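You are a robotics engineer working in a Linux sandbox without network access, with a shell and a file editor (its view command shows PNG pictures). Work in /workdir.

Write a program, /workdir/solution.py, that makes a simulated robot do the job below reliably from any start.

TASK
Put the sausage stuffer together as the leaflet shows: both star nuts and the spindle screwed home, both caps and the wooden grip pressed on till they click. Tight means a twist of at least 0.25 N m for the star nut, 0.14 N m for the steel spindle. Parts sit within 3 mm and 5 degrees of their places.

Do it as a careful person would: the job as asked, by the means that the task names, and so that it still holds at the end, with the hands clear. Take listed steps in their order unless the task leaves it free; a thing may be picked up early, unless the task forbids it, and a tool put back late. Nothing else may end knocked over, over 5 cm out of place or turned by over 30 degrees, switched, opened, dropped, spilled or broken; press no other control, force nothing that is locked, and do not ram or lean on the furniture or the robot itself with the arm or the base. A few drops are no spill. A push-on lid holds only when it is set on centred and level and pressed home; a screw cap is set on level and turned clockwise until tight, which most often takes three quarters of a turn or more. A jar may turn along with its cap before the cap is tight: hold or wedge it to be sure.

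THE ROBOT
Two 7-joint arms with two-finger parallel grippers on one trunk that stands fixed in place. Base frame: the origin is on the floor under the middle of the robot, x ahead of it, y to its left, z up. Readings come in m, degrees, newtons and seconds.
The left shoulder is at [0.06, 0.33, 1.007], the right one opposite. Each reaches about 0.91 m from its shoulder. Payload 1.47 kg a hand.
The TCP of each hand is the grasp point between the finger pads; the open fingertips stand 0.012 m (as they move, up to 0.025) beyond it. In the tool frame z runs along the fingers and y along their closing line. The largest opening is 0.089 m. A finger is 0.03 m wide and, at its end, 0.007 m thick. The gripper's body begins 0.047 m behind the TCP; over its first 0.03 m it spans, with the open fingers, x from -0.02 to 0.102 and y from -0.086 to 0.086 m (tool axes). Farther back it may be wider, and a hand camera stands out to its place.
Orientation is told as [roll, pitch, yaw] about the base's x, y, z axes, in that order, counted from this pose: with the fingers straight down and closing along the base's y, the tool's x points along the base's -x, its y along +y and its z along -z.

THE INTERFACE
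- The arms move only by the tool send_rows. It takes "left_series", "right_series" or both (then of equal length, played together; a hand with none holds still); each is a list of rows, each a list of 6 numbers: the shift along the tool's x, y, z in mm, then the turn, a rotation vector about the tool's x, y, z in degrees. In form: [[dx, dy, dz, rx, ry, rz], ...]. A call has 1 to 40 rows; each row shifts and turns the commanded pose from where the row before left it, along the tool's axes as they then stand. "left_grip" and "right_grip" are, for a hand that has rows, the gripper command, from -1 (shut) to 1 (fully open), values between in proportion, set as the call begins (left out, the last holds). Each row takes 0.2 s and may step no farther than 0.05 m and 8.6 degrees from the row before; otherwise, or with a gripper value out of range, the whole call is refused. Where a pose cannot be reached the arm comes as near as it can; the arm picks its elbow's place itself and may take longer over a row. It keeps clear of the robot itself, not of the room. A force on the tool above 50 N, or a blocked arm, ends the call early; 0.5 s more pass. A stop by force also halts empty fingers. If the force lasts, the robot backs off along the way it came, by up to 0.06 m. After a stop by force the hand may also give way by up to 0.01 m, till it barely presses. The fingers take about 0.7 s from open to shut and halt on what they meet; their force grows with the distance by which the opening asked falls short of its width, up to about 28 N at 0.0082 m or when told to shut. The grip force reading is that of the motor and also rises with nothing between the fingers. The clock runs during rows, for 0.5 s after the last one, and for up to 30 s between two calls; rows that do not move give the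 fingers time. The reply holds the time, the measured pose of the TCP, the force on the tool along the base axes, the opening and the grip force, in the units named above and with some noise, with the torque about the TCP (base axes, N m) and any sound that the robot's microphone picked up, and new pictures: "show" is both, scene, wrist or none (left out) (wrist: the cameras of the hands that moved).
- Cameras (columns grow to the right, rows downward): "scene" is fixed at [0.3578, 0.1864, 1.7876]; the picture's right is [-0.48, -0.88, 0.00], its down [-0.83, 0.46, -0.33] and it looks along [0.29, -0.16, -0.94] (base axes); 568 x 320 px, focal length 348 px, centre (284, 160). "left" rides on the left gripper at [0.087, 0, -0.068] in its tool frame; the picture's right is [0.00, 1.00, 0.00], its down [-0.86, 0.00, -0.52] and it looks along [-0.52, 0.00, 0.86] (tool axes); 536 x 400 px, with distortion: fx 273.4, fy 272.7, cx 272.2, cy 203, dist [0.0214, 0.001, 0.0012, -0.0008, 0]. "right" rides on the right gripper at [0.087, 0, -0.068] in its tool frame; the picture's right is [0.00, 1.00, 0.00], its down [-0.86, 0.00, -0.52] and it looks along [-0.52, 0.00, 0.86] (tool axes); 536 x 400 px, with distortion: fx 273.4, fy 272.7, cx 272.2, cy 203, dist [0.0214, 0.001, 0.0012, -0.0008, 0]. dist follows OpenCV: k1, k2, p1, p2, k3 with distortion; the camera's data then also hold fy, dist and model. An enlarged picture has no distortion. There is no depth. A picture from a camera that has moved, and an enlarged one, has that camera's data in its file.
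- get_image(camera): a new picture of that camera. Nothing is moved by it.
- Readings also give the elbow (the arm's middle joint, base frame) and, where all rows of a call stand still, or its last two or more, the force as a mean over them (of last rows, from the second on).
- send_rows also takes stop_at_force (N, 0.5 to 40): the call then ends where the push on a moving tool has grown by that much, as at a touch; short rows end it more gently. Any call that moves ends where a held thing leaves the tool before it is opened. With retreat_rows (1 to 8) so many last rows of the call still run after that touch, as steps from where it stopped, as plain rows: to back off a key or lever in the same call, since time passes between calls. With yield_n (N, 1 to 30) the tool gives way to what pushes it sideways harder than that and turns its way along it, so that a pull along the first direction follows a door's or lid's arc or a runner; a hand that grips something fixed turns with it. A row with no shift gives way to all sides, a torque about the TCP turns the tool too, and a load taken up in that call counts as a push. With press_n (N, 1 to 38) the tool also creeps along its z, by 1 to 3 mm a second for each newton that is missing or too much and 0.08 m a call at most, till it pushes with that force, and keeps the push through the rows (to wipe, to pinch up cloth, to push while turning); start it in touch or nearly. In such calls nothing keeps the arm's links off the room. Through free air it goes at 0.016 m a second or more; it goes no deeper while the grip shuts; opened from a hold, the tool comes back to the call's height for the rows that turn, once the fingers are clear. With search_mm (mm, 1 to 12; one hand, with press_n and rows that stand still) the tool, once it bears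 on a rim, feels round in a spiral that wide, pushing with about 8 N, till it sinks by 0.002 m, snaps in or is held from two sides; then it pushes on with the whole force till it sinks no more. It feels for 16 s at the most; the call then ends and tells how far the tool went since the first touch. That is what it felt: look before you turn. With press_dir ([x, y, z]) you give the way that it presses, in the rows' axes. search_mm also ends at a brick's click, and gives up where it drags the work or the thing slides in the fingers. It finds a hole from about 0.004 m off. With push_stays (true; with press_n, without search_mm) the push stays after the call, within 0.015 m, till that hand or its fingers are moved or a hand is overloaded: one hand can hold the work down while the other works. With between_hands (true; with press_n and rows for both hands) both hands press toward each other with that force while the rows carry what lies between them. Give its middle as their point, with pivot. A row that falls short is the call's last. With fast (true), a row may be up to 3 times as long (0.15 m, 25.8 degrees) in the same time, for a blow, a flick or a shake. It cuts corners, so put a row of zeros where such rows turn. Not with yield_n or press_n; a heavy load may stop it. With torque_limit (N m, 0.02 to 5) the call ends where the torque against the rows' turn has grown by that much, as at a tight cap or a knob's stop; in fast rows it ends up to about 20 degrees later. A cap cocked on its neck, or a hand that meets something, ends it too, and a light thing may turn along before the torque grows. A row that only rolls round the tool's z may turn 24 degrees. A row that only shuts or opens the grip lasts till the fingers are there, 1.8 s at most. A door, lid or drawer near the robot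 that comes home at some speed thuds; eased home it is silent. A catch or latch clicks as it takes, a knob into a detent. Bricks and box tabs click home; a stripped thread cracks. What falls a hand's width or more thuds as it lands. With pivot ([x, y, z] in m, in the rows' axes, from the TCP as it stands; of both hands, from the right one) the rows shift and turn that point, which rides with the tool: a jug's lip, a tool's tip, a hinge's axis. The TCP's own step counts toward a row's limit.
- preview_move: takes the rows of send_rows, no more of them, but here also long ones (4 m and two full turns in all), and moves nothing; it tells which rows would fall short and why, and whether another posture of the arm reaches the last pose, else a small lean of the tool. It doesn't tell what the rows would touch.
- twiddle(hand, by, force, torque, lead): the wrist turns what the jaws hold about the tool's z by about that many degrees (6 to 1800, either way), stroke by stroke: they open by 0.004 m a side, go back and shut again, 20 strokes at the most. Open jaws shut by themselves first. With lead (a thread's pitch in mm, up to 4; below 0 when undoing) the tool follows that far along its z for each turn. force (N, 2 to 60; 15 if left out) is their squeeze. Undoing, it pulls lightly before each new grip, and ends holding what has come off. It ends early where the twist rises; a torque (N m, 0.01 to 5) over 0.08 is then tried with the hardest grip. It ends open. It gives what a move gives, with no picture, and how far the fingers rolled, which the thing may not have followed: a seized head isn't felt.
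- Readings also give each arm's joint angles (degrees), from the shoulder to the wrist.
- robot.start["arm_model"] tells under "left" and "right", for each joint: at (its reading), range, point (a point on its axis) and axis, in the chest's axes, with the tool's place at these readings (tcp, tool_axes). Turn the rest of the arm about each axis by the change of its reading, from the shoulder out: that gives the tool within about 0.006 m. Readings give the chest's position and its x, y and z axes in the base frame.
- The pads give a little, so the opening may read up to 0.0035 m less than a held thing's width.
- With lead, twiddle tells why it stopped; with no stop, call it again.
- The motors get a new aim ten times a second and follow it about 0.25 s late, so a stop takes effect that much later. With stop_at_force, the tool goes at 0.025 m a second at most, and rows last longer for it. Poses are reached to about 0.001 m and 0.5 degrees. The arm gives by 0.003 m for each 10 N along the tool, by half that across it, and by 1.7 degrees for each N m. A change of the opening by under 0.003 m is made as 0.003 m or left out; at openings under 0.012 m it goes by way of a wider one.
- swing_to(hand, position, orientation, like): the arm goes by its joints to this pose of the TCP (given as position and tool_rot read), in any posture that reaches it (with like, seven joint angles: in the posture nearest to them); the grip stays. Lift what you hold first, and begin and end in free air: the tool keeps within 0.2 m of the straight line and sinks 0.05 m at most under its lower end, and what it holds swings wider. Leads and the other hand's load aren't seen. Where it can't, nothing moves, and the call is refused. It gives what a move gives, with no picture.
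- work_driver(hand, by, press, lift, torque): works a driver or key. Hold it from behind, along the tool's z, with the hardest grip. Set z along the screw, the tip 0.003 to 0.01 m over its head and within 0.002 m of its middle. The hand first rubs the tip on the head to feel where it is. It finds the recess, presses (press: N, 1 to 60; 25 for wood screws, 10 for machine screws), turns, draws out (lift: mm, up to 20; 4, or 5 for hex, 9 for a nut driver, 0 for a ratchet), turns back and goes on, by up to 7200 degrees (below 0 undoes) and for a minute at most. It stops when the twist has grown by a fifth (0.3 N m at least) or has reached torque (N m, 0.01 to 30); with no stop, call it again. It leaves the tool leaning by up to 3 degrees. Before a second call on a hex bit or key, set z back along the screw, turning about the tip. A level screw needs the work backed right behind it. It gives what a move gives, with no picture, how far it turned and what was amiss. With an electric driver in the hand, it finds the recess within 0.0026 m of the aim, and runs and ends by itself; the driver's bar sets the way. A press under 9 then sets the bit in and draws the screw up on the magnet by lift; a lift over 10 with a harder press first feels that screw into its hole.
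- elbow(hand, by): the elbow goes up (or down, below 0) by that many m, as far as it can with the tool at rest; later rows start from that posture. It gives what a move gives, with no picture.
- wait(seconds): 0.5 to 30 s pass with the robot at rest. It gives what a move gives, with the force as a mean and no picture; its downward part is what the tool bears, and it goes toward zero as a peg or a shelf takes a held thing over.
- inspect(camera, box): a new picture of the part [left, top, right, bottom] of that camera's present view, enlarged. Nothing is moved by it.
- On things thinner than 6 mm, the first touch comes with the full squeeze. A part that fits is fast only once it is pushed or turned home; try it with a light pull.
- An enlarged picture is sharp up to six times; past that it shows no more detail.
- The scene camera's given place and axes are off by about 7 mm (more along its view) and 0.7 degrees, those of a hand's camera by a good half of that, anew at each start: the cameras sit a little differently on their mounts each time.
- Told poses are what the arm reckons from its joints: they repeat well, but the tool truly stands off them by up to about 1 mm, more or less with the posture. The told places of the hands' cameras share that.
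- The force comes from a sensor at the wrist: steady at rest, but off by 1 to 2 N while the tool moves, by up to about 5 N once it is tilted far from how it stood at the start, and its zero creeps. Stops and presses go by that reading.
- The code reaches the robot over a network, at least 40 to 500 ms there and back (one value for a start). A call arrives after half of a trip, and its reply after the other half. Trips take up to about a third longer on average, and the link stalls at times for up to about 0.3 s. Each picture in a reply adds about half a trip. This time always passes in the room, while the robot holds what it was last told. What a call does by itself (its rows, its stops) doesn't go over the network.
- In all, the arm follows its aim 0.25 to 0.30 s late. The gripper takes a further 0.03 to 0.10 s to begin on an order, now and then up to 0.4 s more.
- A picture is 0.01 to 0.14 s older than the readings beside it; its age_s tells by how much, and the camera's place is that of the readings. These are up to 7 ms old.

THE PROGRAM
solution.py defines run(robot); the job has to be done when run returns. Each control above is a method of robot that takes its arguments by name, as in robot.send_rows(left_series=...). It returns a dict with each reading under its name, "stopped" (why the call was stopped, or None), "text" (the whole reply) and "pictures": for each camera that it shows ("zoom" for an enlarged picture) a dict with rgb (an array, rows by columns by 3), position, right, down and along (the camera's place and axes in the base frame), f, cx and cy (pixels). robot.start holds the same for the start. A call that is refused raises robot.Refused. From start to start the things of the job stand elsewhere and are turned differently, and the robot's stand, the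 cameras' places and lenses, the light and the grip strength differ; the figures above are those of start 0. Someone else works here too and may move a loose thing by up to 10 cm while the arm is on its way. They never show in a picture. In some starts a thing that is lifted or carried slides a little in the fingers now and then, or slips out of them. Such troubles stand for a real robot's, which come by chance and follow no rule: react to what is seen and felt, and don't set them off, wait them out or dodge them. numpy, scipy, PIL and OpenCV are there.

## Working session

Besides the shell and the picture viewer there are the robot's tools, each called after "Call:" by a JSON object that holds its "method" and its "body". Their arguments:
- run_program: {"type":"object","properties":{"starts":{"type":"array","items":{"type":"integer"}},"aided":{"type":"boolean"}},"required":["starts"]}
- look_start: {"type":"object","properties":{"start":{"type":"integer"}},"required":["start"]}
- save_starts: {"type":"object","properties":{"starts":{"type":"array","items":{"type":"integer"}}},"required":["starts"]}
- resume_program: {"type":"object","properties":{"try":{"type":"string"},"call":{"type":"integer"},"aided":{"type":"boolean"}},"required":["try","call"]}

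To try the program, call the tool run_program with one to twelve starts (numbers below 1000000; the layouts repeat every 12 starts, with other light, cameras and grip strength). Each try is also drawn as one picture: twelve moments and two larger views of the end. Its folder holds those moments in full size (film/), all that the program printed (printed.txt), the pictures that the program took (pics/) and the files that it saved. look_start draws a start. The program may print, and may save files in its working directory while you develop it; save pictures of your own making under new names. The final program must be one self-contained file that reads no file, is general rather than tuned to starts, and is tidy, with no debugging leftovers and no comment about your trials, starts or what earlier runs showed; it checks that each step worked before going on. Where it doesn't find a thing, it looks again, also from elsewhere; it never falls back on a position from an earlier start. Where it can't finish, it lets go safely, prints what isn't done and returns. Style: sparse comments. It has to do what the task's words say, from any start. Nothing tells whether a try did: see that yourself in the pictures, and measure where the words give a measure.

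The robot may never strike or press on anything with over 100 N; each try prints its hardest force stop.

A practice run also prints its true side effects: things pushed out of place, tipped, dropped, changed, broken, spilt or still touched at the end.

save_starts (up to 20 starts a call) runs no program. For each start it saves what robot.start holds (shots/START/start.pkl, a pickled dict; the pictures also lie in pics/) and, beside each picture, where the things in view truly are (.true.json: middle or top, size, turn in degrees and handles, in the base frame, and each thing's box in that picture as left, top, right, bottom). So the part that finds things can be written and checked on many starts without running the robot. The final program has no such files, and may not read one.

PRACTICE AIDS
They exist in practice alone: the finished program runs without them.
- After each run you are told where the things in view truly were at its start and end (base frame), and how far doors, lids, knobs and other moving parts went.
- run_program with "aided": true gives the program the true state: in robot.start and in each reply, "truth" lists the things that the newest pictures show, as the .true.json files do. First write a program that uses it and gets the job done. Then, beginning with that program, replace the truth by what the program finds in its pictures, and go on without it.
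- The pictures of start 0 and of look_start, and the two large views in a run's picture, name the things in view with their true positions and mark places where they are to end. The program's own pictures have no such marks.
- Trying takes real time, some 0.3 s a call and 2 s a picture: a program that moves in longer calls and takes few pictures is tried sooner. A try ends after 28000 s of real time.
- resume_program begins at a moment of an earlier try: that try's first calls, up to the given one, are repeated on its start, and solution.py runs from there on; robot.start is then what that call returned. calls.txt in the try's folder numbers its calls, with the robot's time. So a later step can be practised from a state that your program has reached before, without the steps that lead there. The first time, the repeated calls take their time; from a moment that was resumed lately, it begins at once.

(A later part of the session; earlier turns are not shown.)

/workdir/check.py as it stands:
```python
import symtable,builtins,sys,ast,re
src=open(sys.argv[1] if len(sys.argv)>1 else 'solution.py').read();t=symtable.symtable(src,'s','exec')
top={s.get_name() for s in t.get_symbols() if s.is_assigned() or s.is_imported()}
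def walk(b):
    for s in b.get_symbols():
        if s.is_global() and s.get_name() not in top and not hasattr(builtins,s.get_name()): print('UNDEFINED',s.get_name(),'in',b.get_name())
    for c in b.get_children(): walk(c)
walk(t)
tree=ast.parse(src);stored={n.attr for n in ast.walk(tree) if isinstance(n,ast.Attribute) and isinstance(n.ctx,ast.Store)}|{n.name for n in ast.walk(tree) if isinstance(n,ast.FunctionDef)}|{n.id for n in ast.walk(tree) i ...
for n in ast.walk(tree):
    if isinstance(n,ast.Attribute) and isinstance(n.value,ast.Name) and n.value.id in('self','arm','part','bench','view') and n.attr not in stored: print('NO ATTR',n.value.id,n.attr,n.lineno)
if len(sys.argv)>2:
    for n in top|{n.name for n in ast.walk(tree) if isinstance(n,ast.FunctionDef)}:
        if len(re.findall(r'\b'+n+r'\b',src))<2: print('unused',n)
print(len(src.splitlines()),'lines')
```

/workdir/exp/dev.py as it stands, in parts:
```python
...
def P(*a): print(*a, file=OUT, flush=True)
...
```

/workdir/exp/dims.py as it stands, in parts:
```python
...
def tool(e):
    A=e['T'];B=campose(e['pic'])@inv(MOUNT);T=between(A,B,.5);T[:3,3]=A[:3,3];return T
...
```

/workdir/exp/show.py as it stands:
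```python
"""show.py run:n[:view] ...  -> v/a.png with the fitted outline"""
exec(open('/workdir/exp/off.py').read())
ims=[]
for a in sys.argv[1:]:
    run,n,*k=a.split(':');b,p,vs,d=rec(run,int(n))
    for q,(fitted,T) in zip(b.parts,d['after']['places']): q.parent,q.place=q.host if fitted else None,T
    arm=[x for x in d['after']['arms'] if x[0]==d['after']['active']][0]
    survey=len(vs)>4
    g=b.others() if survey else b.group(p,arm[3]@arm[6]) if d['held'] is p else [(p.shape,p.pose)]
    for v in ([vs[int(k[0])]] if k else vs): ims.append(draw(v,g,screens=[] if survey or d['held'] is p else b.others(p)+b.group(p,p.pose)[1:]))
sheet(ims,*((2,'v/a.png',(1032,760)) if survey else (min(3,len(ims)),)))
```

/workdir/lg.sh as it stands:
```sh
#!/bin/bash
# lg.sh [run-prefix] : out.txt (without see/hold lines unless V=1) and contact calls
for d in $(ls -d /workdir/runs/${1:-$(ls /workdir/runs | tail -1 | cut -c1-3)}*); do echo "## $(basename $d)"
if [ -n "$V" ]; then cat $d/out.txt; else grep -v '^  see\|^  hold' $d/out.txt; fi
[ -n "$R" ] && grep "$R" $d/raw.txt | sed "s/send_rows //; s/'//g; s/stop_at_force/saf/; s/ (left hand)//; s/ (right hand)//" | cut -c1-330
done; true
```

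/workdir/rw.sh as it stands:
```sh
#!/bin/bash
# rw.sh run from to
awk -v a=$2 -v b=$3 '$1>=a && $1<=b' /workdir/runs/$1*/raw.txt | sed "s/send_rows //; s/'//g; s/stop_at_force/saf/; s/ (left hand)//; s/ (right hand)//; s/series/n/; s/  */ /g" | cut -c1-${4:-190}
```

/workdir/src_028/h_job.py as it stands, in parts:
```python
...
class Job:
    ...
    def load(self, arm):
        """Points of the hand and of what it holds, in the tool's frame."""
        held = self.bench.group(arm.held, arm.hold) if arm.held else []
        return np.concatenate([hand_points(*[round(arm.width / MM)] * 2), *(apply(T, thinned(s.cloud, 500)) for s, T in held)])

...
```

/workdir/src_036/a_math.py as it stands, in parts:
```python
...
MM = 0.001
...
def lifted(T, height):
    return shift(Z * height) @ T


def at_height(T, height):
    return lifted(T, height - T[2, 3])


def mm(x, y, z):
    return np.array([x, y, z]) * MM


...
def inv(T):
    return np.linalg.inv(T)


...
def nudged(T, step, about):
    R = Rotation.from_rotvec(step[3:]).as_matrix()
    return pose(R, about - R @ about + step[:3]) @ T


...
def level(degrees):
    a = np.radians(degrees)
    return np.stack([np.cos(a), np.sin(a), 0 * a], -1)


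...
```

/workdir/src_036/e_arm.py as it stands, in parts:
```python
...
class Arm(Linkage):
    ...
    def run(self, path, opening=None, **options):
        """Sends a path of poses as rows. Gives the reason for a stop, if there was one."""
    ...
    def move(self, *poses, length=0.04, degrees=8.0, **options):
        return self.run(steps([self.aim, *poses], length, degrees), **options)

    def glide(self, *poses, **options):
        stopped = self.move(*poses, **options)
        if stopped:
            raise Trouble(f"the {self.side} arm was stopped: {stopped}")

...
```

Call:
{"method": "run_program", "body": {"starts": [221,217,220,225,226,227], "aided": true}}

```text
start 221: the program ran to its end; ended at 2175 s after 1108 calls; force stops 0; side effects: none; picture: runs/037_start221/film.png
truly, at the start (base frame, m): stuffer base middle [0.611, -0.394, 0.805], turned -27.0 degrees; filled canister middle [0.815, -0.171, 0.778], turned -135.0 degrees; white nozzle middle [0.903, -0.12, 0.742], turned 67.0 degrees; white piston middle [0.629, -0.172, 0.746], turned -36.0 degrees; green crossbar middle [0.396, -0.53, 0.744], turned -135.0 degrees; spacer tube middle [0.478, -0.555, 0.793], turned -135.0 degrees; spacer tube middle [0.428, -0.604, 0.793], turned -135.0 degrees; black handwheel middle [0.817, -0.031, 0.741], turned -135.0 degrees; star nut middle [0.398, -0.409, 0.738], turned -110.0 degrees; star nut middle [0.312, -0.444, 0.73], turned 170.0 degrees; yellow vent cap middle [0.304, -0.627, 0.741], turned -127.0 degrees; steel spindle middle [0.304, -0.533, 0.741], turned 144.0 degrees; red wheel cap middle [0.487, -0.498, 0.737], turned 67.0 degrees; wooden grip middle [0.237, -0.549, 0.748], turned 0.0 degrees; press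 parts board middle [0.371, -0.562, 0.739], turned -135.0 degrees
truly, at the end (base frame, m): stuffer base middle [0.611, -0.394, 0.805], turned -27.0 degrees; filled canister middle [0.617, -0.384, 0.786], turned -28.0 degrees; white nozzle middle [0.567, -0.477, 0.763], turned -28.0 degrees; white piston middle [0.611, -0.395, 0.824], turned -27.0 degrees; green crossbar middle [0.611, -0.395, 0.882], turned -27.0 degrees; spacer tube middle [0.539, -0.358, 0.801], turned -102.0 degrees; black handwheel middle [0.611, -0.395, 0.925], turned 134.0 degrees; star nut middle [0.682, -0.431, 0.89], turned 153.0 degrees; star nut middle [0.54, -0.358, 0.89], turned -162.0 degrees; yellow vent cap middle [0.635, -0.408, 0.833], turned -71.0 degrees; steel spindle middle [0.611, -0.395, 0.878], turned 135.0 degrees; red wheel cap middle [0.611, -0.395, 0.933], turned 86.0 degrees; wooden grip middle [0.584, -0.366, 0.944], turned 133.0 degrees; press parts board middle [0.372, -0.562, 0.739], turned -135.0 degrees
Looking again: the crossbar did not go in
Looking again: the crossbar did not go in
left []

start 217: the program ran to its end; ended at 2144 s after 961 calls; force stops 0; side effects: none; picture: runs/037_start217/film.png
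truly, at the start (base frame, m): stuffer base middle [0.727, 0.121, 0.805], turned -91.0 degrees; filled canister middle [0.697, 0.405, 0.778], turned -90.0 degrees; white nozzle middle [0.772, 0.49, 0.738], turned -105.0 degrees; white piston middle [0.557, 0.302, 0.746], turned -2.0 degrees; green crossbar middle [0.655, -0.145, 0.744], turned -90.0 degrees; spacer tube middle [0.73, -0.105, 0.793], turned -90.0 degrees; spacer tube middle [0.73, -0.175, 0.793], turned -90.0 degrees; black handwheel middle [0.6, 0.505, 0.741], turned -90.0 degrees; star nut middle [0.599, -0.02, 0.73], turned 175.0 degrees; star nut middle [0.567, -0.121, 0.738], turned -102.0 degrees; yellow vent cap middle [0.698, -0.201, 0.741], turned -104.0 degrees; steel spindle middle [0.705, -0.26, 0.741], turned 147.0 degrees; red wheel cap middle [0.58, -0.198, 0.737], turned -90.0 degrees; wooden grip middle [0.55, -0.264, 0.748], turned -117.0 degrees
truly, at the end (base frame, m): stuffer base middle [0.727, 0.121, 0.805], turned -92.0 degrees; filled canister middle [0.74, 0.121, 0.786], turned -91.0 degrees; white nozzle middle [0.635, 0.123, 0.763], turned -91.0 degrees; white piston middle [0.728, 0.121, 0.824], turned -91.0 degrees; green crossbar middle [0.727, 0.121, 0.882], turned -91.0 degrees; spacer tube middle [0.728, 0.201, 0.801], turned -120.0 degrees; spacer tube middle [0.725, 0.041, 0.801], turned -99.0 degrees; black handwheel middle [0.727, 0.121, 0.925], turned 149.0 degrees; star nut middle [0.725, 0.041, 0.89], turned -112.0 degrees; star nut middle [0.729, 0.201, 0.89], turned -57.0 degrees; yellow vent cap middle [0.727, 0.094, 0.833], turned -16.0 degrees; steel spindle middle [0.727, 0.121, 0.878], turned 60.0 degrees; red wheel cap middle [0.727, 0.121,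 0.933], turned -51.0 degrees; wooden grip middle [0.693, 0.141, 0.944], turned -120.0 degrees
left []

start 220: the program ran to its end; ended at 1924 s after 912 calls; force stops 0; side effects: none; picture: runs/037_start220/film.png
truly, at the start (base frame, m): stuffer base middle [0.659, 0.084, 0.805], turned 164.0 degrees; filled canister middle [0.697, 0.405, 0.778], turned -90.0 degrees; white nozzle middle [0.72, 0.51, 0.745], turned -90.0 degrees; white piston middle [0.555, 0.307, 0.746], turned 51.0 degrees; green crossbar middle [0.655, -0.145, 0.744], turned -90.0 degrees; spacer tube middle [0.73, -0.105, 0.793], turned -90.0 degrees; spacer tube middle [0.73, -0.175, 0.793], turned -90.0 degrees; black handwheel middle [0.565, 0.498, 0.741], turned 92.0 degrees; star nut middle [0.553, -0.069, 0.738], turned 55.0 degrees; star nut middle [0.58, -0.133, 0.738], turned -90.0 degrees; yellow vent cap middle [0.655, -0.28, 0.741], turned 102.0 degrees; steel spindle middle [0.555, -0.32, 0.738], turned 67.0 degrees; red wheel cap middle [0.58, -0.198, 0.737], turned -90.0 degrees; wooden grip middle [0.552, -0.242, 0.748], turned -39.0 degrees; canister board middle [0.66, 0.405, 0.728], turned -90.0 degrees; press parts board middle [0.66, -0.185, 0.739], turned -90.0 degrees
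truly, at the end (base frame, m): stuffer base middle [0.659, 0.084, 0.805], turned 164.0 degrees; filled canister middle [0.654, 0.072, 0.786], turned 162.0 degrees; white nozzle middle [0.686, 0.172, 0.763], turned 162.0 degrees; white piston middle [0.658, 0.084, 0.824], turned 162.0 degrees; green crossbar middle [0.658, 0.083, 0.882], turned -16.0 degrees; spacer tube middle [0.735, 0.061, 0.801], turned -54.0 degrees; spacer tube middle [0.583, 0.106, 0.801], turned -81.0 degrees; black handwheel middle [0.659, 0.084, 0.925], turned 173.0 degrees; star nut middle [0.736, 0.061, 0.89], turned 120.0 degrees; star nut middle [0.582, 0.106, 0.89], turned -72.0 degrees; red wheel cap middle [0.658, 0.083, 0.933], turned -84.0 degrees; wooden grip middle [0.62, 0.088, 0.944], turned -7.0 degrees
left []

start 225: the program ran to its end; ended at 2249 s after 1131 calls; force stops 0; side effects: none; picture: runs/037_start225/film.png
truly, at the start (base frame, m): stuffer base middle [0.715, 0.11, 0.805], turned -90.0 degrees; filled canister middle [0.696, 0.408, 0.778], turned -88.0 degrees; white nozzle middle [0.715, 0.514, 0.745], turned -88.0 degrees; white piston middle [0.571, 0.259, 0.746], turned 68.0 degrees; green crossbar middle [0.817, -0.018, 0.736], turned -88.0 degrees; spacer tube middle [0.731, -0.107, 0.793], turned -89.0 degrees; spacer tube middle [0.732, -0.177, 0.793], turned -89.0 degrees; black handwheel middle [0.595, 0.505, 0.741], turned -88.0 degrees; star nut middle [0.553, -0.025, 0.73], turned 67.0 degrees; star nut middle [0.563, -0.124, 0.738], turned 5.0 degrees; yellow vent cap middle [0.631, -0.3, 0.741], turned -61.0 degrees; steel spindle middle [0.717, -0.253, 0.741], turned 120.0 degrees; red wheel cap middle [0.671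, -0.147, 0.737], turned 81.0 degrees; wooden grip middle [0.815, -0.308, 0.74], turned -3.0 degrees; press parts board middle [0.662, -0.188, 0.739], turned -89.0 degrees; canister board middle [0.659, 0.407, 0.728], turned -88.0 degrees
truly, at the end (base frame, m): stuffer base middle [0.715, 0.11, 0.805], turned -90.0 degrees; filled canister middle [0.728, 0.11, 0.786], turned -91.0 degrees; white nozzle middle [0.623, 0.111, 0.763], turned -91.0 degrees; white piston middle [0.716, 0.11, 0.824], turned -91.0 degrees; green crossbar middle [0.715, 0.11, 0.882], turned -90.0 degrees; spacer tube middle [0.715, 0.19, 0.801], turned -161.0 degrees; spacer tube middle [0.714, 0.03, 0.801], turned -97.0 degrees; black handwheel middle [0.715, 0.11, 0.925], turned 148.0 degrees; star nut middle [0.715, 0.19, 0.89], turned 154.0 degrees; star nut middle [0.715, 0.03, 0.89], turned 77.0 degrees; steel spindle middle [0.715, 0.11, 0.878], turned 60.0 degrees; red wheel cap middle [0.715, 0.11, 0.933], turned 149.0 degrees; wooden grip middle [0.682, 0.131, 0.944], turned -32.0 degrees
Looking again: the canister slid in the fingers
Looking again: the tube slipped out of the fingers
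Looking again: the tube is not where it was
Looking again: the tube is not where it was
left []

start 226: the program ran to its end; ended at 1915 s after 1013 calls; force stops 0; side effects: none; picture: runs/037_start226/film.png
truly, at the start (base frame, m): stuffer base middle [0.687, 0.103, 0.805], turned -88.0 degrees; filled canister middle [0.687, 0.402, 0.778], turned -91.0 degrees; white nozzle middle [0.713, 0.506, 0.745], turned -91.0 degrees; white piston middle [0.617, 0.282, 0.746], turned 159.0 degrees; green crossbar middle [0.655, -0.145, 0.744], turned -90.0 degrees; spacer tube middle [0.73, -0.105, 0.793], turned -90.0 degrees; spacer tube middle [0.73, -0.175, 0.793], turned -90.0 degrees; black handwheel middle [0.593, 0.504, 0.741], turned -91.0 degrees; star nut middle [0.585, -0.12, 0.738], turned 168.0 degrees; star nut middle [0.709, -0.048, 0.738], turned -176.0 degrees; yellow vent cap middle [0.692, -0.242, 0.741], turned 149.0 degrees; steel spindle middle [0.555, -0.294, 0.738], turned 117.0 degrees; red wheel cap middle [0.547, -0.049, 0.737], turned -32.0 degrees; wooden grip middle [0.761, -0.26, 0.748], turned 133.0 degrees; press parts board middle [0.66, -0.185, 0.739], turned -90.0 degrees; canister board middle [0.65, 0.403, 0.728], turned -91.0 degrees
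truly, at the end (base frame, m): stuffer base middle [0.687, 0.103, 0.805], turned -88.0 degrees; filled canister middle [0.698, 0.104, 0.786], turned -88.0 degrees; white nozzle middle [0.594, 0.1, 0.763], turned -88.0 degrees; white piston middle [0.687, 0.103, 0.824], turned -88.0 degrees; green crossbar middle [0.687, 0.103, 0.882], turned -89.0 degrees; spacer tube middle [0.685, 0.183, 0.801], turned -100.0 degrees; spacer tube middle [0.688, 0.023, 0.801], turned -66.0 degrees; black handwheel middle [0.687, 0.103, 0.925], turned -165.0 degrees; star nut middle [0.684, 0.183, 0.89], turned -159.0 degrees; star nut middle [0.689, 0.023, 0.89], turned 129.0 degrees; yellow vent cap middle [0.688, 0.076, 0.833], turned 26.0 degrees; red wheel cap middle [0.687, 0.103, 0.933], turned 62.0 degrees; wooden grip middle [0.649, 0.093, 0.944], turned 138.0 degrees
Looking again: the spindle did not go in
left []

start 227: the program ran to its end; ended at 2113 s after 1053 calls; force stops 0; side effects: none; picture: runs/037_start227/film.png
truly, at the start (base frame, m): stuffer base middle [0.476, 0.501, 0.805], turned 62.0 degrees; filled canister middle [0.277, 0.708, 0.778], turned -45.0 degrees; white nozzle middle [0.216, 0.811, 0.74], turned -158.0 degrees; white piston middle [0.273, 0.544, 0.746], turned 88.0 degrees; green crossbar middle [0.658, 0.297, 0.744], turned 133.0 degrees; spacer tube middle [0.661, 0.371, 0.793], turned -45.0 degrees; spacer tube middle [0.711, 0.322, 0.793], turned -45.0 degrees; black handwheel middle [0.151, 0.641, 0.741], turned 63.0 degrees; star nut middle [0.692, 0.468, 0.73], turned 106.0 degrees; star nut middle [0.547, 0.232, 0.738], turned 148.0 degrees; yellow vent cap middle [0.645, 0.14, 0.741], turned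 42.0 degrees; steel spindle middle [0.748, 0.173, 0.741], turned 16.0 degrees; red wheel cap middle [0.605, 0.252, 0.737], turned 126.0 degrees; wooden grip middle [0.665, 0.174, 0.748], turned -43.0 degrees; canister board middle [0.251, 0.682, 0.728], turned -45.0 degrees; press parts board middle [0.668, 0.265, 0.739], turned -45.0 degrees
truly, at the end (base frame, m): stuffer base middle [0.476, 0.501, 0.805], turned 62.0 degrees; filled canister middle [0.465, 0.506, 0.786], turned 62.0 degrees; white nozzle middle [0.558, 0.457, 0.763], turned 62.0 degrees; white piston middle [0.476, 0.501, 0.824], turned 62.0 degrees; green crossbar middle [0.476, 0.501, 0.882], turned -118.0 degrees; spacer tube middle [0.438, 0.43, 0.801], turned -50.0 degrees; black handwheel middle [0.477, 0.501, 0.925], turned 84.0 degrees; star nut middle [0.514, 0.571, 0.89], turned 81.0 degrees; star nut middle [0.438, 0.43, 0.89], turned 155.0 degrees; yellow vent cap middle [0.489, 0.525, 0.833], turned -124.0 degrees; steel spindle middle [0.476, 0.501, 0.878], turned -6.0 degrees; red wheel cap middle [0.476, 0.501, 0.933], turned 109.0 degrees; wooden grip middle [0.481, 0.54, 0.944], turned -46.0 degrees
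Looking again: the left arm was stopped: stopped in row 9 (left hand): the force on the tool changed by as much as was asked; the commanded pose now lies on the row's line, as far along as the tool got
Looking again: the left arm was stopped: stopped in row 9 (left hand): the force on the tool changed by as much as was asked; the commanded pose now lies on the row's line, as far along as the tool got
Looking again: the piston slipped out of the fingers
Looking again: the red cap slipped out of the fingers
left []
```

```bash
cd /workdir; V=1 ./lg.sh 037_start221 | awk '/fit crossbar/,/fit star/' | cut -c1-170 | grep -v "^mount" | head -60; cat v/mc_noz.txt | grep -c .;  grep '!' v/mc_noz.txt
```

```text
== ck 371 fit crossbar [893s]
  see crossbar r54 0.63 0.59 [-0.1 -0.3 -0. ] err [-0.5 -0.  -0.2] tilt 0.0/0 yaw 134.9/-135
 pick crossbar right cost 0.6 tilt 0 call 377
  see crossbar r55 0.72 0.71 [ 0.2  0.2 -0. ] err [-0.5 -0.1 -0.2] tilt 0.0/0 yaw 134.9/-135
  hold r56 0.78 w30.0 [ 0.   0.  -0.1] [ 0.1 -0.2  0.1] err [-0.1 -0.3 -0.4] tilt 0.2/0 yaw 134.8/-135
  hold r57 0.77 w30.0 [-0.2  0.   0.2] [ 0.1 -0.2  0. ] err [-0.6 -0.3 -0.8] tilt 0.2/0 yaw 63.0/153
  hold r58 0.74 w30.0 [-0. -0.  0.] [-0.1 -0.1 -0. ] err [-0.9 -0.3 -0.7] tilt 0.3/0 yaw 62.6/153
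  see base r59 0.55 0.53 [ 0.1 -0.1 -0. ] err [-0.2 -1.2 -0.9] tilt 0.0/0 yaw -27.4/-27
== ck 402 insert crossbar [949s]
  hold r60 0.74 w30.0 [-0.  0. -0.] [ 0.1 -0.1  0. ] err [-0.2 -0.5 -0.7] tilt 0.4/0 yaw 62.5/153
  hold r61 0.73 w30.0 [-0.1  0.   0. ] [ 0.1 -0.2  0. ] err [-0.6 -0.5 -0.8] tilt 0.3/0 yaw 62.6/153
 lower calls 402 44 off [ 0.2  0.6 10.7]
TROUBLE the crossbar did not go in lower:1786 < insert:1821 < fit:1903
== ck 446 trouble [1030s]
  hold r62 0.78 w30.0 [-0.2  0.1  0.1] [-0.1 -0.2 -0.1] err [-0.1 -0.5 -1.5] tilt 0.2/0 yaw 60.2/150
 set_down 447 6 
 let_go 446 7 
survey r63 missing [] off []
== ck 490 fit crossbar [1109s]
  see crossbar r64 0.72 0.70 [ 1.4 -0.5 -0.2] err [ 0.2 -0.4 -0.2] tilt 0.0/0 yaw 60.2/150
 pick crossbar right cost 0.9 tilt 0 call 496
  see crossbar r65 0.81 0.78 [ 0.3  0.1 -0. ] err [ 0.  -0.3 -0.2] tilt 0.0/0 yaw 60.3/150
  hold r66 0.79 w24.8 [-0.6  0.   0.3] [-0.1 -0.3 -2. ] err [-0.1 -0.  -0.4] tilt 0.3/0 yaw 62.4/153
  hold r67 0.80 w24.8 [-0.   0.1  0.1] [ 0.1 -0.   0.1] err [-0.5 -0.4 -0.7] tilt 0.4/0 yaw 62.4/153
  hold r68 0.78 w24.8 [ 0.2  0.  -0.1] [0.1 0.1 0. ] err [ 0.2 -0.8 -0.4] tilt 0.2/0 yaw 62.9/153
  see base r69 0.54 0.50 [ 0.1 -0.1 -0. ] err [-1.2 -0.9 -0.9] tilt 0.1/0 yaw -27.0/-27
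== ck 521 insert crossbar [1177s]
  hold r70 0.73 w24.8 [-0.3 -0.  -0. ] [ 0.8 -0.8 -0.1] err [-0.7 -0.5 -0.3] tilt 1.0/1 yaw 63.2/153
  hold r71 0.75 w24.8 [-0.1  0.   0.1] [-0.3  0.1  0.2] err [ 0.1 -0.3 -0.5] tilt 0.3/1 yaw 62.7/153
 lower calls 521 44 off [ 1.4  0.7 12.8]
TROUBLE the crossbar did not go in lower:1786 < insert:1821 < fit:1903
== ck 565 trouble [1272s]
  hold r72 0.84 w24.8 [0.1 0.  0.3] [-0.6 -1.  -0.8] err [ 0.2 -0.2 -0.7] tilt 1.2/1 yaw 60.7/151
 set_down 566 6 
 let_go 565 7 
survey r73 missing [] off []
== ck 609 fit crossbar [1358s]
  see crossbar r74 0.73 0.68 [-0.1  0.1 -0.2] err [-0.2  0.2 -0.2] tilt 0.0/0 yaw 60.4/151
 pick crossbar right cost 0.8 tilt 0 call 615
  see crossbar r75 0.75 0.75 [ 0.1  0.  -0. ] err [-0.5 -0.2 -0.2] tilt 0.0/0 yaw 60.4/151
  hold r76 0.77 w25.6 [0.3 0.  0.4] [ 0.3 -0.   0.3] err [-0.3 -0.9 -0.3] tilt 0.3/0 yaw 60.3/151
  hold r77 0.85 w25.6 [ 0.1 -0.   0. ] [-0.1 -0.1 -0.1] err [-0.3  0.3 -0.7] tilt 0.5/0 yaw -116.9/-27
  hold r78 0.85 w25.6 [-0.2  0.   0.1] [ 0. -0.  0.] err [-0.4  0.4 -0.3] tilt 0.2/0 yaw -117.4/-27
  see base r79 0.60 0.51 [ 0.1  0.  -0. ] err [-0.2 -0.4 -1. ] tilt 0.0/0 yaw -27.4/-27
== ck 640 insert crossbar [1432s]
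 lower calls 640 1 off [ 0.1 -0.4 -0.2]
 over crossbar r80 views 2 sup 0.79 dz -0.2 err [-0.2  0.6 -0.5] tilt 0.0/0 yaw -117.3/-27
== ck 649 fit star nut [1446s]
50
400 L5 move [ 44. 477. 737.] tilt 101 to 23 |nozz !!no hand reaches the nozzle 1s
421 L5 drop [195. 375. 733.] tilt 96 to 174 |nozz !!no hand reaches the nozzle 3s
```

```bash
cd /workdir; ./rw.sh 037_start221 400 446 125 | sed 's/saf: 4, yield_n: 2/y/' ; echo; ./rw.sh 037_start221 520 530 125| sed 's/saf: 4, yield_n: 2/y/'; ./rw.sh 037_start221 639 642 125; python3 - <<'E'
import glob,pickle,numpy as np
for n in (53,59,60,61,69,70,79,80):
    d=pickle.load(open(glob.glob(f'/workdir/runs/037_start221/r{n:03d}*')[0],'rb'))
    print(n,[(u['name'][-5:],(np.array(u['centre'])*1e3).round(1).tolist(),u['yaw'],u['tilt']) for u in d['truth'] if u['name'] in('spacer tube','stuffer base','green crossbar','white piston','yellow vent cap')])
E
```

```text
400 wait {seconds: 0.5} t725 [ 610.4 -395.3 946. ] F [ 0.2 -0.2 -3.4] Mz 0.01 w 30.0 g 28.6 
402 {n: 6, saf: 8} t728 [ 610.7 -395.8 919.4] F [-0.1 0. -2.8] Mz 0.03 w 30.0 g 28.1 
403 {n: 16, y} t731 [ 611.2 -395.6 901. ] F [ 0.3 0. -2.9] Mz 0.02 w 30.0 g 28.1 row 11: TOUCH 
404 {n: 1} t732 [ 611.2 -395.6 901.1] F [ 0.2 -0.1 -2.9] Mz 0.03 w 30.0 g 27.6 
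405 {n: 7, y} t733 [ 611. -395.5 901.1] F [ 0.2 0.1 -3. ] Mz 0.02 w 30.0 g 26.6 row 2: TOUCH 
406 {n: 7, y} t734 [ 611. -395.5 901. ] F [-0.3 0.2 -2.2] Mz 0.01 w 30.0 g 28.1 row 3: TOUCH 
407 wait {seconds: 0.5} t736 [ 611. -395.5 901. ] F [-0.5 0.4 -3.2] Mz 0.01 w 30.0 g 27.7 
409 {n: 1} t738 [ 611.6 -394.6 903.3] F [-1.5 1.1 -3.9] Mz 0.02 w 30.0 g 27.9 
410 {n: 9, y} t739 [ 611.5 -394.6 901.4] F [-0.6 0.2 -2.8] Mz 0.02 w 30.0 g 28.0 row 4: TOUCH 
411 {n: 1} t740 [ 610.9 -395.8 903.1] F [ 0.6 0.9 -3.7] Mz 0.02 w 30.0 g 28.1 
412 {n: 9, y} t741 [ 610.9 -395.8 901.2] F [-0.7 1.2 -2.3] Mz 0.05 w 30.0 g 27.6 row 4: TOUCH 
413 {n: 1} t742 [ 611.3 -395.2 903.4] F [-1.2 1.7 -3.9] Mz -0.12 w 30.0 g 28.3 
414 {n: 9, y} t744 [ 611.1 -395.2 901.3] F [ 0.2 0.6 -2.8] Mz -0.04 w 30.0 g 28.0 row 4: TOUCH 
415 {n: 1} t745 [ 610.2 -394.5 904.5] F [ 1.3 0.2 -3.1] Mz 0.1 w 30.0 g 28.0 
416 {n: 9, y} t746 [ 610.4 -394.5 901. ] F [ 0.5 0. -3.1] Mz 0.02 w 30.0 g 27.4 row 4: TOUCH 
417 {n: 1} t747 [ 611.5 -394.4 903. ] F [-3.1 0.7 -3. ] Mz -0.01 w 30.0 g 28.1 
418 {n: 9, y} t748 [ 611.5 -394.2 903.2] F [-1.1 -0.1 -2.8] Mz 0.05 w 30.0 g 28.0 row 3: TOUCH 
419 {n: 1} t749 [ 610.8 -396.1 906.8] F [ 1.9 2.5 -3.5] Mz -0.03 w 30.0 g 27.9 
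420 {n: 10, y} t751 [ 610.5 -395.6 900.9] F [ 0.5 0.6 -2.6] Mz 0.04 w 30.0 g 28.4 row 5: TOUCH 
421 wait {seconds: 0.5} t752 [ 610.6 -395.6 900.9] F [ 0.3 0. -2.9] Mz 0.01 w 30.0 g 27.8 
423 {n: 1} t754 [ 610.9 -395.7 901.7] F [-3.5 1.3 -4.2] Mz 0.01 w 30.0 g 28.2 
424 {n: 9, y} t756 [ 610.8 -395.7 901.2] F [-0.7 0.1 -2.7] Mz 0.01 w 30.0 g 28.0 row 4: TOUCH 
425 {n: 1} t757 [ 610.7 -394.8 904.6] F [-2.2 -0.6 -1.6] Mz -0.41 w 30.0 g 28.0 
426 {n: 9, y} t758 [ 610.6 -394.6 901.1] F [-0.5 -1.7 -2.1] Mz -0.29 w 30.0 g 28.2 row 4: TOUCH 
427 {n: 1} t759 [ 611.2 -395.2 903.9] F [ 0.6 2. -2.7] Mz 0.33 w 30.0 g 28.2 
428 {n: 9, y} t761 [ 611.1 -395.3 901.1] F [ 0.6 0. -3.5] Mz 0.06 w 30.0 g 27.8 row 5: TOUCH 
429 {n: 1} t762 [ 611.5 -394.3 903.2] F [-2.5 -0.2 -3.3] Mz 0.06 w 30.0 g 28.1 
430 {n: 9, y} t763 [ 611.5 -394.5 902.7] F [ 0.3 -0.3 -3.2] Mz 0.02 w 30.0 g 28.0 row 3: TOUCH 
431 {n: 1} t764 [ 610. -394.2 905.4] F [ 2. 1.7 -3.2] Mz -0.22 w 30.0 g 27.6 
432 {n: 9, y} t765 [ 609.9 -394.6 901.2] F [ 0.8 0.7 -1.3] Mz -0.07 w 30.0 g 27.9 row 4: TOUCH 
433 {n: 1} t766 [ 611.5 -394.9 902.6] F [-2.7 2.6 -4.1] Mz 0.19 w 30.0 g 28.0 
434 {n: 9, y} t768 [ 611.2 -395.4 901.7] F [ 0.4 -0.2 -3.2] Mz 0.04 w 30.0 g 27.5 row 4: TOUCH 
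435 {n: 1} t769 [ 610.8 -394.3 903.8] F [-0.3 -3. -3.2] Mz 0.22 w 30.0 g 27.6 
436 {n: 9, y} t770 [ 611. -393.7 901.1] F [-0.1 -1.2 -2.8] Mz 0.03 w 30.0 g 27.7 row 5: TOUCH 
437 {n: 1} t771 [ 610.8 -395.1 904.4] F [ 1.9 3.2 -3.5] Mz -0.31 w 30.0 g 28.0 
438 {n: 9, y} t773 [ 611.1 -395.7 901.4] F [ 0.4 0.2 -3.2] Mz -0.01 w 30.0 g 28.1 row 5: TOUCH 
439 {n: 1} t774 [ 611.5 -395. 902.2] F [-4. -0.7 -4. ] Mz 0.38 w 30.0 g 28.1 
440 {n: 9, y} t775 [ 611.6 -395. 902.3] F [-1. 0.1 -2.6] Mz 0.02 w 30.0 g 28.2 row 3: TOUCH 
441 {n: 1} t776 [ 609.6 -395.1 905.2] F [ 3. -1.5 -2.8] Mz 0.04 w 30.0 g 27.8 
442 {n: 9, y} t777 [ 609.5 -394.9 902.1] F [ 0.8 -0.3 -3. ] Mz 0.03 w 30.0 g 27.9 row 4: TOUCH 
443 {n: 1} t778 [ 611.5 -395.1 904.4] F [-0.2 4. -4. ] Mz -0.37 w 30.0 g 27.7 
444 {n: 9, y} t779 [ 611.5 -395.2 904.5] F [ 0.3 0. -3.1] Mz 0.0 w 30.0 g 28.3 row 2: TOUCH 
445 {n: 1} t780 [ 611.2 -394.9 905.8] F [-1.8 -4.1 -4.4] Mz 0.42 w 30.0 g 27.8 
446 {n: 10, y} t782 [ 611.3 -394.6 902. ] F [ 0.3 -0.2 -3.1] Mz 0.03 w 30.0 g 28.3 row 5: TOUCH 

521 {n: 7, saf: 8} t916 [ 610.3 -393.6 933.4] F [ 0.5 -0.1 -3.3] Mz 0.02 w 24.8 g 27.7 
522 {n: 16, y} t919 [ 610.8 -394.7 914.3] F [ 2.3 -0.7 -3.5] Mz -0.02 w 24.8 g 27.9 row 13: TOUCH 
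523 {n: 1} t920 [ 610.6 -394.1 915. ] F [ 0.5 -0.5 -3.4] Mz -0.26 w 24.8 g 27.8 
524 {n: 7, y} t921 [ 610.6 -394.1 914.9] F [ 1.1 -0.5 -3. ] Mz -0.19 w 24.8 g 27.6 row 3: TOUCH 
525 {n: 7, y} t923 [ 610.6 -394.1 914.7] F [ 1.9 -0.9 -3. ] Mz -0.13 w 24.8 g 28.1 row 3: TOUCH 
526 wait {seconds: 0.5} t924 [ 610.6 -394. 914.8] F [ 0.9 -0.3 -3.1] Mz -0.13 w 24.8 g 27.4 
528 {n: 1} t926 [ 610.9 -394.2 918.1] F [ 0.2 -1. -3.2] Mz -0.03 w 24.8 g 28.2 
529 {n: 8, y} t928 [ 611. -394. 914.3] F [ 0.4 -0.8 -3.3] Mz 0.01 w 24.8 g 28.0 row 4: TOUCH 
530 {n: 1} t929 [ 609.8 -394.5 917.6] F [ 1.7 1.3 -3.1] Mz -0.2 w 24.8 g 27.4 
640 {n: 6, saf: 8} t1110 [ 610.6 -394.5 934.3] F [ 0.2 -0.5 -2.7] Mz 0.04 w 25.6 g 28.0 
641 {n: 16, saf: 4, yield_n: 2} t1114 [ 611. -394.7 905.7] F [ 0.1 -0.7 -2.5] Mz 0.04 w 25.6 g 28.2 row 16: TOUCH 
642 {n: 1, grip: -0.19} t1115 [ 611.1 -394.9 905.8] F [-0.1 -0.6 -0.5] Mz 0.03 w 36.4 g 0.1 
53 [(' base', [611.0, -394.0, 805.0], -27.0, 0), ('iston', [611.0, -394.0, 824.0], -27.0, 0), ('ssbar', [396.0, -530.0, 744.0], -135.0, 0), (' tube', [539.0, -358.0, 801.0], -102.0, 0), (' tube', [682.0, -430.0, 801.0], -87.0, 0), ('t cap', [634.0, -407.0, 833.0], -71.0, 0), (' tube', [682.0, -431.0, 879.0], -87.0, 0), (' tube', [682.0, -431.0, 959.0], -87.0, 0), (' tube', [681.0, -431.0, 986.0], -87.0, 0), (' tube', [654.0, -467.0, 1009.0], -87.0, 0), (' tube', [427.0, -604.0, 818.0], -135.0, 0), (' tube', [428.0, -604.0, 793.0], -135.0, 0), (' tube', [540.0, -358.0, 880.0], -103.0, 0), (' tube', [540.0, -358.0, 960.0], -103.0, 0), (' tube', [540.0, -358.0, 987.0], -103.0, 0), (' tube', [531.0, -401.0, 1009.0], -103.0, 0), (' tube', [477.0, -556.0, 817.0], -135.0, 0), (' tube', [477.0, -555.0, 793.0], -135.0, 0)]
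59 [(' base', [611.0, -394.0, 805.0], -27.0, 0), ('iston', [611.0, -394.0, 824.0], -27.0, 0), ('ssbar', [611.0, -395.0, 937.0], 153.0, 0), (' tube', [539.0, -358.0, 801.0], -102.0, 0), (' tube', [682.0, -430.0, 801.0], -87.0, 0), ('t cap', [634.0, -407.0, 833.0], -71.0, 0), (' tube', [682.0, -431.0, 879.0], -87.0, 0), (' tube', [682.0, -431.0, 959.0], -87.0, 0), (' tube', [681.0, -431.0, 986.0], -87.0, 0), (' tube', [654.0, -467.0, 1009.0], -87.0, 0), (' tube', [427.0, -604.0, 818.0], -135.0, 0), (' tube', [428.0, -604.0, 793.0], -135.0, 0), (' tube', [540.0, -358.0, 880.0], -103.0, 0), (' tube', [540.0, -358.0, 960.0], -103.0, 0), (' tube', [540.0, -358.0, 987.0], -103.0, 0), (' tube', [531.0, -401.0, 1009.0], -103.0, 0), (' tube', [477.0, -556.0, 817.0], -135.0, 0), (' tube', [477.0, -555.0, 793.0], -135.0, 0)]
60 [(' base', [611.0, -394.0, 805.0], -27.0, 0), ('iston', [611.0, -394.0, 824.0], -27.0, 0), ('ssbar', [611.0, -395.0, 892.0], 153.0, 0), (' tube', [539.0, -358.0, 801.0], -102.0, 0), (' tube', [682.0, -430.0, 801.0], -87.0, 0), ('t cap', [634.0, -407.0, 833.0], -71.0, 0), (' tube', [682.0, -431.0, 879.0], -87.0, 0), (' tube', [682.0, -431.0, 959.0], -87.0, 0), (' tube', [681.0, -431.0, 986.0], -87.0, 0), (' tube', [654.0, -467.0, 1009.0], -87.0, 0), (' tube', [427.0, -604.0, 818.0], -135.0, 0), (' tube', [428.0, -604.0, 793.0], -135.0, 0), (' tube', [540.0, -358.0, 880.0], -103.0, 0), (' tube', [540.0, -358.0, 960.0], -103.0, 0), (' tube', [540.0, -358.0, 987.0], -103.0, 0), (' tube', [531.0, -401.0, 1009.0], -103.0, 0), (' tube', [477.0, -556.0, 817.0], -135.0, 0), (' tube', [477.0, -555.0, 793.0], -135.0, 0)]
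61 [(' base', [611.0, -394.0, 805.0], -27.0, 0), ('iston', [611.0, -394.0, 824.0], -27.0, 0), ('ssbar', [611.0, -395.0, 892.0], 153.0, 0), (' tube', [539.0, -358.0, 801.0], -102.0, 0), (' tube', [682.0, -430.0, 801.0], -87.0, 0), ('t cap', [634.0, -407.0, 833.0], -71.0, 0), (' tube', [682.0, -431.0, 879.0], -87.0, 0), (' tube', [682.0, -431.0, 959.0], -87.0, 0), (' tube', [681.0, -431.0, 986.0], -87.0, 0), (' tube', [654.0, -467.0, 1009.0], -87.0, 0), (' tube', [427.0, -604.0, 818.0], -135.0, 0), (' tube', [428.0, -604.0, 793.0], -135.0, 0), (' tube', [540.0, -358.0, 880.0], -103.0, 0), (' tube', [540.0, -358.0, 960.0], -103.0, 0), (' tube', [540.0, -358.0, 987.0], -103.0, 0), (' tube', [531.0, -401.0, 1009.0], -103.0, 0), (' tube', [477.0, -556.0, 817.0], -135.0, 0), (' tube', [477.0, -555.0, 793.0], -135.0, 0)]
69 [(' base', [611.0, -394.0, 805.0], -27.0, 0), ('iston', [611.0, -394.0, 824.0], -27.0, 0), ('ssbar', [610.0, -394.0, 937.0], 153.0, 0), (' tube', [539.0, -358.0, 801.0], -102.0, 0), (' tube', [682.0, -430.0, 801.0], -87.0, 0), ('t cap', [634.0, -407.0, 833.0], -71.0, 0), (' tube', [682.0, -431.0, 879.0], -87.0, 0), (' tube', [682.0, -431.0, 959.0], -87.0, 0), (' tube', [681.0, -431.0, 986.0], -87.0, 0), (' tube', [654.0, -467.0, 1009.0], -87.0, 0), (' tube', [427.0, -604.0, 818.0], -135.0, 0), (' tube', [428.0, -604.0, 793.0], -135.0, 0), (' tube', [540.0, -358.0, 880.0], -103.0, 0), (' tube', [540.0, -358.0, 960.0], -103.0, 0), (' tube', [540.0, -358.0, 987.0], -103.0, 0), (' tube', [531.0, -401.0, 1009.0], -103.0, 0), (' tube', [477.0, -556.0, 817.0], -135.0, 0), (' tube', [477.0, -555.0, 793.0], -135.0, 0)]
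70 [(' base', [611.0, -394.0, 805.0], -27.0, 0), ('iston', [611.0, -394.0, 824.0], -27.0, 0), ('ssbar', [611.0, -394.0, 891.0], 153.0, 1), (' tube', [539.0, -358.0, 801.0], -102.0, 0), (' tube', [682.0, -430.0, 801.0], -87.0, 0), ('t cap', [634.0, -407.0, 833.0], -71.0, 0), (' tube', [682.0, -431.0, 879.0], -87.0, 0), (' tube', [682.0, -431.0, 959.0], -87.0, 0), (' tube', [681.0, -431.0, 986.0], -87.0, 0), (' tube', [654.0, -467.0, 1009.0], -87.0, 0), (' tube', [427.0, -604.0, 818.0], -135.0, 0), (' tube', [428.0, -604.0, 793.0], -135.0, 0), (' tube', [540.0, -358.0, 880.0], -103.0, 0), (' tube', [540.0, -358.0, 960.0], -103.0, 0), (' tube', [540.0, -358.0, 987.0], -103.0, 0), (' tube', [531.0, -401.0, 1009.0], -103.0, 0), (' tube', [477.0, -556.0, 817.0], -135.0, 0), (' tube', [477.0, -555.0, 793.0], -135.0, 0)]
79 [(' base', [611.0, -394.0, 805.0], -27.0, 0), ('iston', [611.0, -394.0, 824.0], -27.0, 0), ('ssbar', [611.0, -395.0, 938.0], -27.0, 0), (' tube', [539.0, -358.0, 801.0], -102.0, 0), (' tube', [682.0, -430.0, 801.0], -87.0, 0), ('t cap', [634.0, -407.0, 833.0], -71.0, 0), (' tube', [682.0, -431.0, 879.0], -87.0, 0), (' tube', [682.0, -431.0, 959.0], -87.0, 0), (' tube', [681.0, -431.0, 986.0], -87.0, 0), (' tube', [654.0, -467.0, 1009.0], -87.0, 0), (' tube', [427.0, -604.0, 818.0], -135.0, 0), (' tube', [428.0, -604.0, 793.0], -135.0, 0), (' tube', [540.0, -358.0, 880.0], -103.0, 0), (' tube', [540.0, -358.0, 960.0], -103.0, 0), (' tube', [540.0, -358.0, 987.0], -103.0, 0), (' tube', [531.0, -401.0, 1009.0], -103.0, 0), (' tube', [477.0, -556.0, 817.0], -135.0, 0), (' tube', [477.0, -555.0, 793.0], -135.0, 0)]
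80 [(' base', [611.0, -394.0, 805.0], -27.0, 0), ('iston', [611.0, -394.0, 824.0], -27.0, 0), ('ssbar', [611.0, -395.0, 882.0], -27.0, 0), (' tube', [539.0, -358.0, 801.0], -102.0, 0), (' tube', [682.0, -430.0, 801.0], -87.0, 0), ('t cap', [634.0, -407.0, 833.0], -71.0, 0), (' tube', [682.0, -431.0, 879.0], -87.0, 0), (' tube', [682.0, -431.0, 959.0], -87.0, 0), (' tube', [681.0, -431.0, 986.0], -87.0, 0), (' tube', [654.0, -467.0, 1009.0], -87.0, 0), (' tube', [427.0, -604.0, 818.0], -135.0, 0), (' tube', [428.0, -604.0, 793.0], -135.0, 0), (' tube', [540.0, -358.0, 880.0], -103.0, 0), (' tube', [540.0, -358.0, 960.0], -103.0, 0), (' tube', [540.0, -358.0, 987.0], -103.0, 0), (' tube', [531.0, -401.0, 1009.0], -103.0, 0), (' tube', [477.0, -556.0, 817.0], -135.0, 0), (' tube', [477.0, -555.0, 793.0], -135.0, 0)]
```

```bash
cd /workdir && python3 - <<'E'
import glob,re,collections
S=collections.defaultdict(list)
for f in sorted(glob.glob('runs/03[12467]*/out.txt')):
    p=None
    for l in open(f):
        m=re.match(r'== ck \d+ insert (.*) \[',l)
        if m: p=m[1]
        m=re.match(r' lower calls (\d+) (\d+) off (.*)',l)
        if m: S[p].append((int(m[2]),f[5:17].replace('_start','_'),m[1],m[3]))
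for p,v in S.items(): print(p,len(v),'one go',sum(x[0]==1 for x in v),[x[0] for x in v if 1<x[0]<=12],[x for x in v if x[0]>12])
E
V=1 ./lg.sh 037_start226 | awk '/fit spindle/,/fit handwheel/' | cut -c1-150 | grep -v "^mount" | head -30
```

```text
canister 30 one go 27 [8] [(22, '031_168', '75', '[-1.1 -0.7  2.4]'), (45, '036_211', '75', '[ 5.5 -1.7  9.2]')]
nozzle 30 one go 19 [3, 3, 3, 3, 4, 10, 12, 10] [(47, '031_171', '118', '[-2.7 -0.1 21.1]'), (46, '031_176', '116', '[ 1.7 -0.8  6.9]'), (18, '037_221', '141', '[ 0.5 -1.  -1.8]')]
vent cap 28 one go 28 [] []
piston 28 one go 27 [3] []
tube 57 one go 1 [3, 4, 5, 4, 4, 4, 3, 3, 3, 2, 3, 3, 4, 3, 3, 3, 6, 4, 3, 4, 4, 12, 5, 3, 3, 5, 3, 2, 3, 3, 3, 3, 3, 2, 3, 6, 3, 5, 3, 2, 3, 5, 8, 3, 3, 3, 2, 3, 3, 3, 6, 4, 3, 3, 3, 2] []
crossbar 30 one go 19 [8, 6, 3, 3, 6, 8] [(15, '032_181', '521', '[ 0.  -0.2  0.7]'), (34, '032_186', '471', '[0.3 0.8 1.2]'), (14, '034_192', '661', '[ 0.2 -0.2  0.5]'), (44, '037_221', '402', '[ 0.2  0.6 10.7]'), (44, '037_221', '521', '[ 1.4  0.7 12.8]')]
star nut 56 one go 56 [] []
spindle 27 one go 21 [3, 3, 3, 3] [(44, '032_190', '780', '[-1.   0.2 13. ]'), (42, '037_226', '663', '[ 0.8 -2.9 73.1]')]
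handwheel 26 one go 21 [3, 3, 8] [(22, '034_200', '796', '[-0.3 -0.2  1.2]'), (18, '037_217', '832', '[-0.6  0.8 -1.4]')]
red cap 25 one go 23 [3, 3] []
wooden grip 25 one go 23 [6, 6] []
== ck 631 fit spindle [1673s]
  see spindle r72 0.50 0.50 [ 0.1 -0.3 -0. ] err [ 0.7  0.6 -0.7] tilt 76.0/76 yaw -13.2/117
 pick spindle right cost 5.6 tilt 16 call 638
  see spindle r73 0.45 0.41 [ 0.1 -0.1 -0. ] err [ 0.5  0.3 -0.7] tilt 76.0/76 yaw -13.2/117
  hold r74 0.52 w30.9 [0.2 0.1 0.5] [-0.4  0.   0.1] err [0.5 0.6 0. ] tilt 76.0/76 yaw -13.3/117
  hold r75 0.50 w30.9 [ 0.4 -0.1 -0.1] [-0.   0.1  0. ] err [ 0.2 -0.4  1.9] tilt 0.3/0 yaw -28.7/60
  hold r76 0.51 w30.9 [-1.1  0.1  3.9] [-0.7  2.5  0.6] err [ 2.8 -1.1 -1.7] tilt 2.4/0 yaw -29.6/60
  see crossbar r77 0.69 0.69 [-0.1 -0.1 -0. ] err [ 0.1 -0.3 -0.4] tilt 0.1/0 yaw -178.8/-89
== ck 663 insert spindle [1728s]
  hold r78 0.48 w30.9 [0.1 0.1 0.1] [-0.1  0.   0.1] err [ 3.  -0.8 -2. ] tilt 0.4/3 yaw -28.9/61
  hold r79 0.47 w30.9 [-0.3 -0.1 -0.5] [-0.  -1.3  0.2] err [ 3.  -1.2 -2. ] tilt 1.2/4 yaw -29.0/61
 lower calls 663 42 off [ 0.8 -2.9 73.1]
TROUBLE the spindle did not go in lower:1786 < insert:1821 < fit:1903
== ck 705 trouble [1804s]
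  hold r80 0.47 w30.9 [ 1.   0.1 -5.2] [-0.3 -4.4 -0.2] err [ 1.1 -0.9  0.1] tilt 86.4/87 yaw -33.0/61
 set_down 706 6 
 let_go 705 7 
survey r81 missing [] off []
== ck 749 fit spindle [1886s]
  see spindle r82 0.45 0.35 [ 0.2 -0.6  0.2] err [ 1.2 -0.6 -0.1] tilt 82.3/82 yaw -77.9/-81
 pick spindle right cost 6.9 tilt 7 call 756
  see spindle r83 0.50 0.50 [ 0.3 -0.1  0. ] err [ 1.1 -0.7 -0.1] tilt 82.3/82 yaw -78.0/-81
  hold r84 0.62 w30.9 [0.5 0.2 0.6] [-0.  -0.1 -0.5] err [ 1.4 -0.6 -0. ] tilt 82.3/82 yaw -77.8/-80
  hold r85 0.57 w30.9 [ 0.6 -0.1 -0.2] [0.  0.2 0.1] err [-0.6  0.1  2.7] tilt 0.4/0 yaw 16.0/15
  hold r86 0.60 w30.9 [-0.5  0.1  0.3] [-0.1 -0.  -0.1] err [-0.2 -0.6  1.5] tilt 0.4/1 yaw 16.5/16
  see crossbar r87 0.73 0.73 [ 0.1 -0.2 -0. ] err [-0.1  0.3 -0.4] tilt 0.1/0 yaw -178.8/-89
== ck 781 insert spindle [1956s]
 lower calls 781 1 off [-0.6 -0.4 12.3]
 swing right 785 1 True
  see spindle r88 0.51 0.49 [0.  0.5 0. ] err [-0.5  0.2 -0.2] tilt 0.1/0 yaw 15.3/16
```

```bash
cd /workdir && cat > exp/t_jam.py <<'E'
def trial(j, _):
    arm = j.active; part = arm.held; T = part.host.pose @ part.seat; H = inv(arm.hold); top = arm.aim
    h = lambda: round((arm.tool @ arm.hold - T)[2, 3] * 1e3, 1)
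    rng = np.random.default_rng(1)
    def harder(S):
        out = []
        for f in (6, 8, 11, 14):
            arm.move(lifted(S, -3.5 * MM) @ H, length=2 * MM, stop_at_force=f, yield_n=2); out.append(h())
            if h() < 2.5: break
        return out
    def search(S):
        arm.run([arm.aim] * 3, press_n=6, search_mm=2); return h(), j.robot.last['text'][-200:]
    def wiggle(S):
        out = []
        for r in (0.8, 1.5):
            A = at_height(S @ H, arm.tool[2, 3])
            arm.run([nudged(A, np.r_[r * MM * level(45 * k) * np.sin(k * .35), Z * r * np.sin(k * .55) * MM / part.shape.radius], T[:3, 3]) for k in range(19)], press_n=5); out.append(h())
            if h() < 2.5: break
        return out
    for k in range(10):
        e = rng.normal(size=3) * [.7, .7, .7] * (k > 0)
        S = nudged(T, np.r_[mm(e[0], e[1], 0), Z * e[2] * MM / .08], T[:3, 3])
        for f in (harder, wiggle, search):
            arm.move(at_height(arm.aim, top[2, 3]), length=5 * MM, yield_n=2); arm.glide(at_height(S @ H, top[2, 3]))
            arm.move(lifted(S, -3.5 * MM) @ H, length=2 * MM, stop_at_force=4, yield_n=2)
            a = h()
            if a < 2.5: P(k, e, 'no jam'); break
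            arm.glide(at_height(S @ H, arm.tool[2, 3]))
            P(k, e, f.__name__, a, f(S), arm.force)
E
python3 build.py resume=037_start221:402 trial=exp/t_jam.py; cat build.py; python3 exp/show.py 037_start226:75 037_start226:76 037_start226:78
```

```text
2120 lines
"""build.py [final] [until=NAME] [resume=RUN:CALL] [trial=FILE]"""
import sys,glob,os
o=dict((a.split('=')+[1])[:2] for a in sys.argv[1:])
s=''.join(open(f).read().strip('\n')+'\n\n\n' for f in sorted(glob.glob('/workdir/src/*.py'))).rstrip()+'\n'
if 'final' not in o:
    r=o.get('resume') and glob.glob('/workdir/runs/%s*/**/ck%s.pkl'%tuple(o['resume'].split(':')),recursive=True)[0]
    s+=f"\nUNTIL={o.get('until')!r};RESUME={r!r};JOB=None;MOST={o.get('most',4)}\n"+open('/workdir/exp/dev.py').read()+(open(o['trial']).read() if 'trial' in o else '')
open('/workdir/solution.py','w').write(s);os.system(r'python3 /workdir/check.py /workdir/solution.py | grep -v "UNDEFINED trial\|UNDEFINED prepare"')
```

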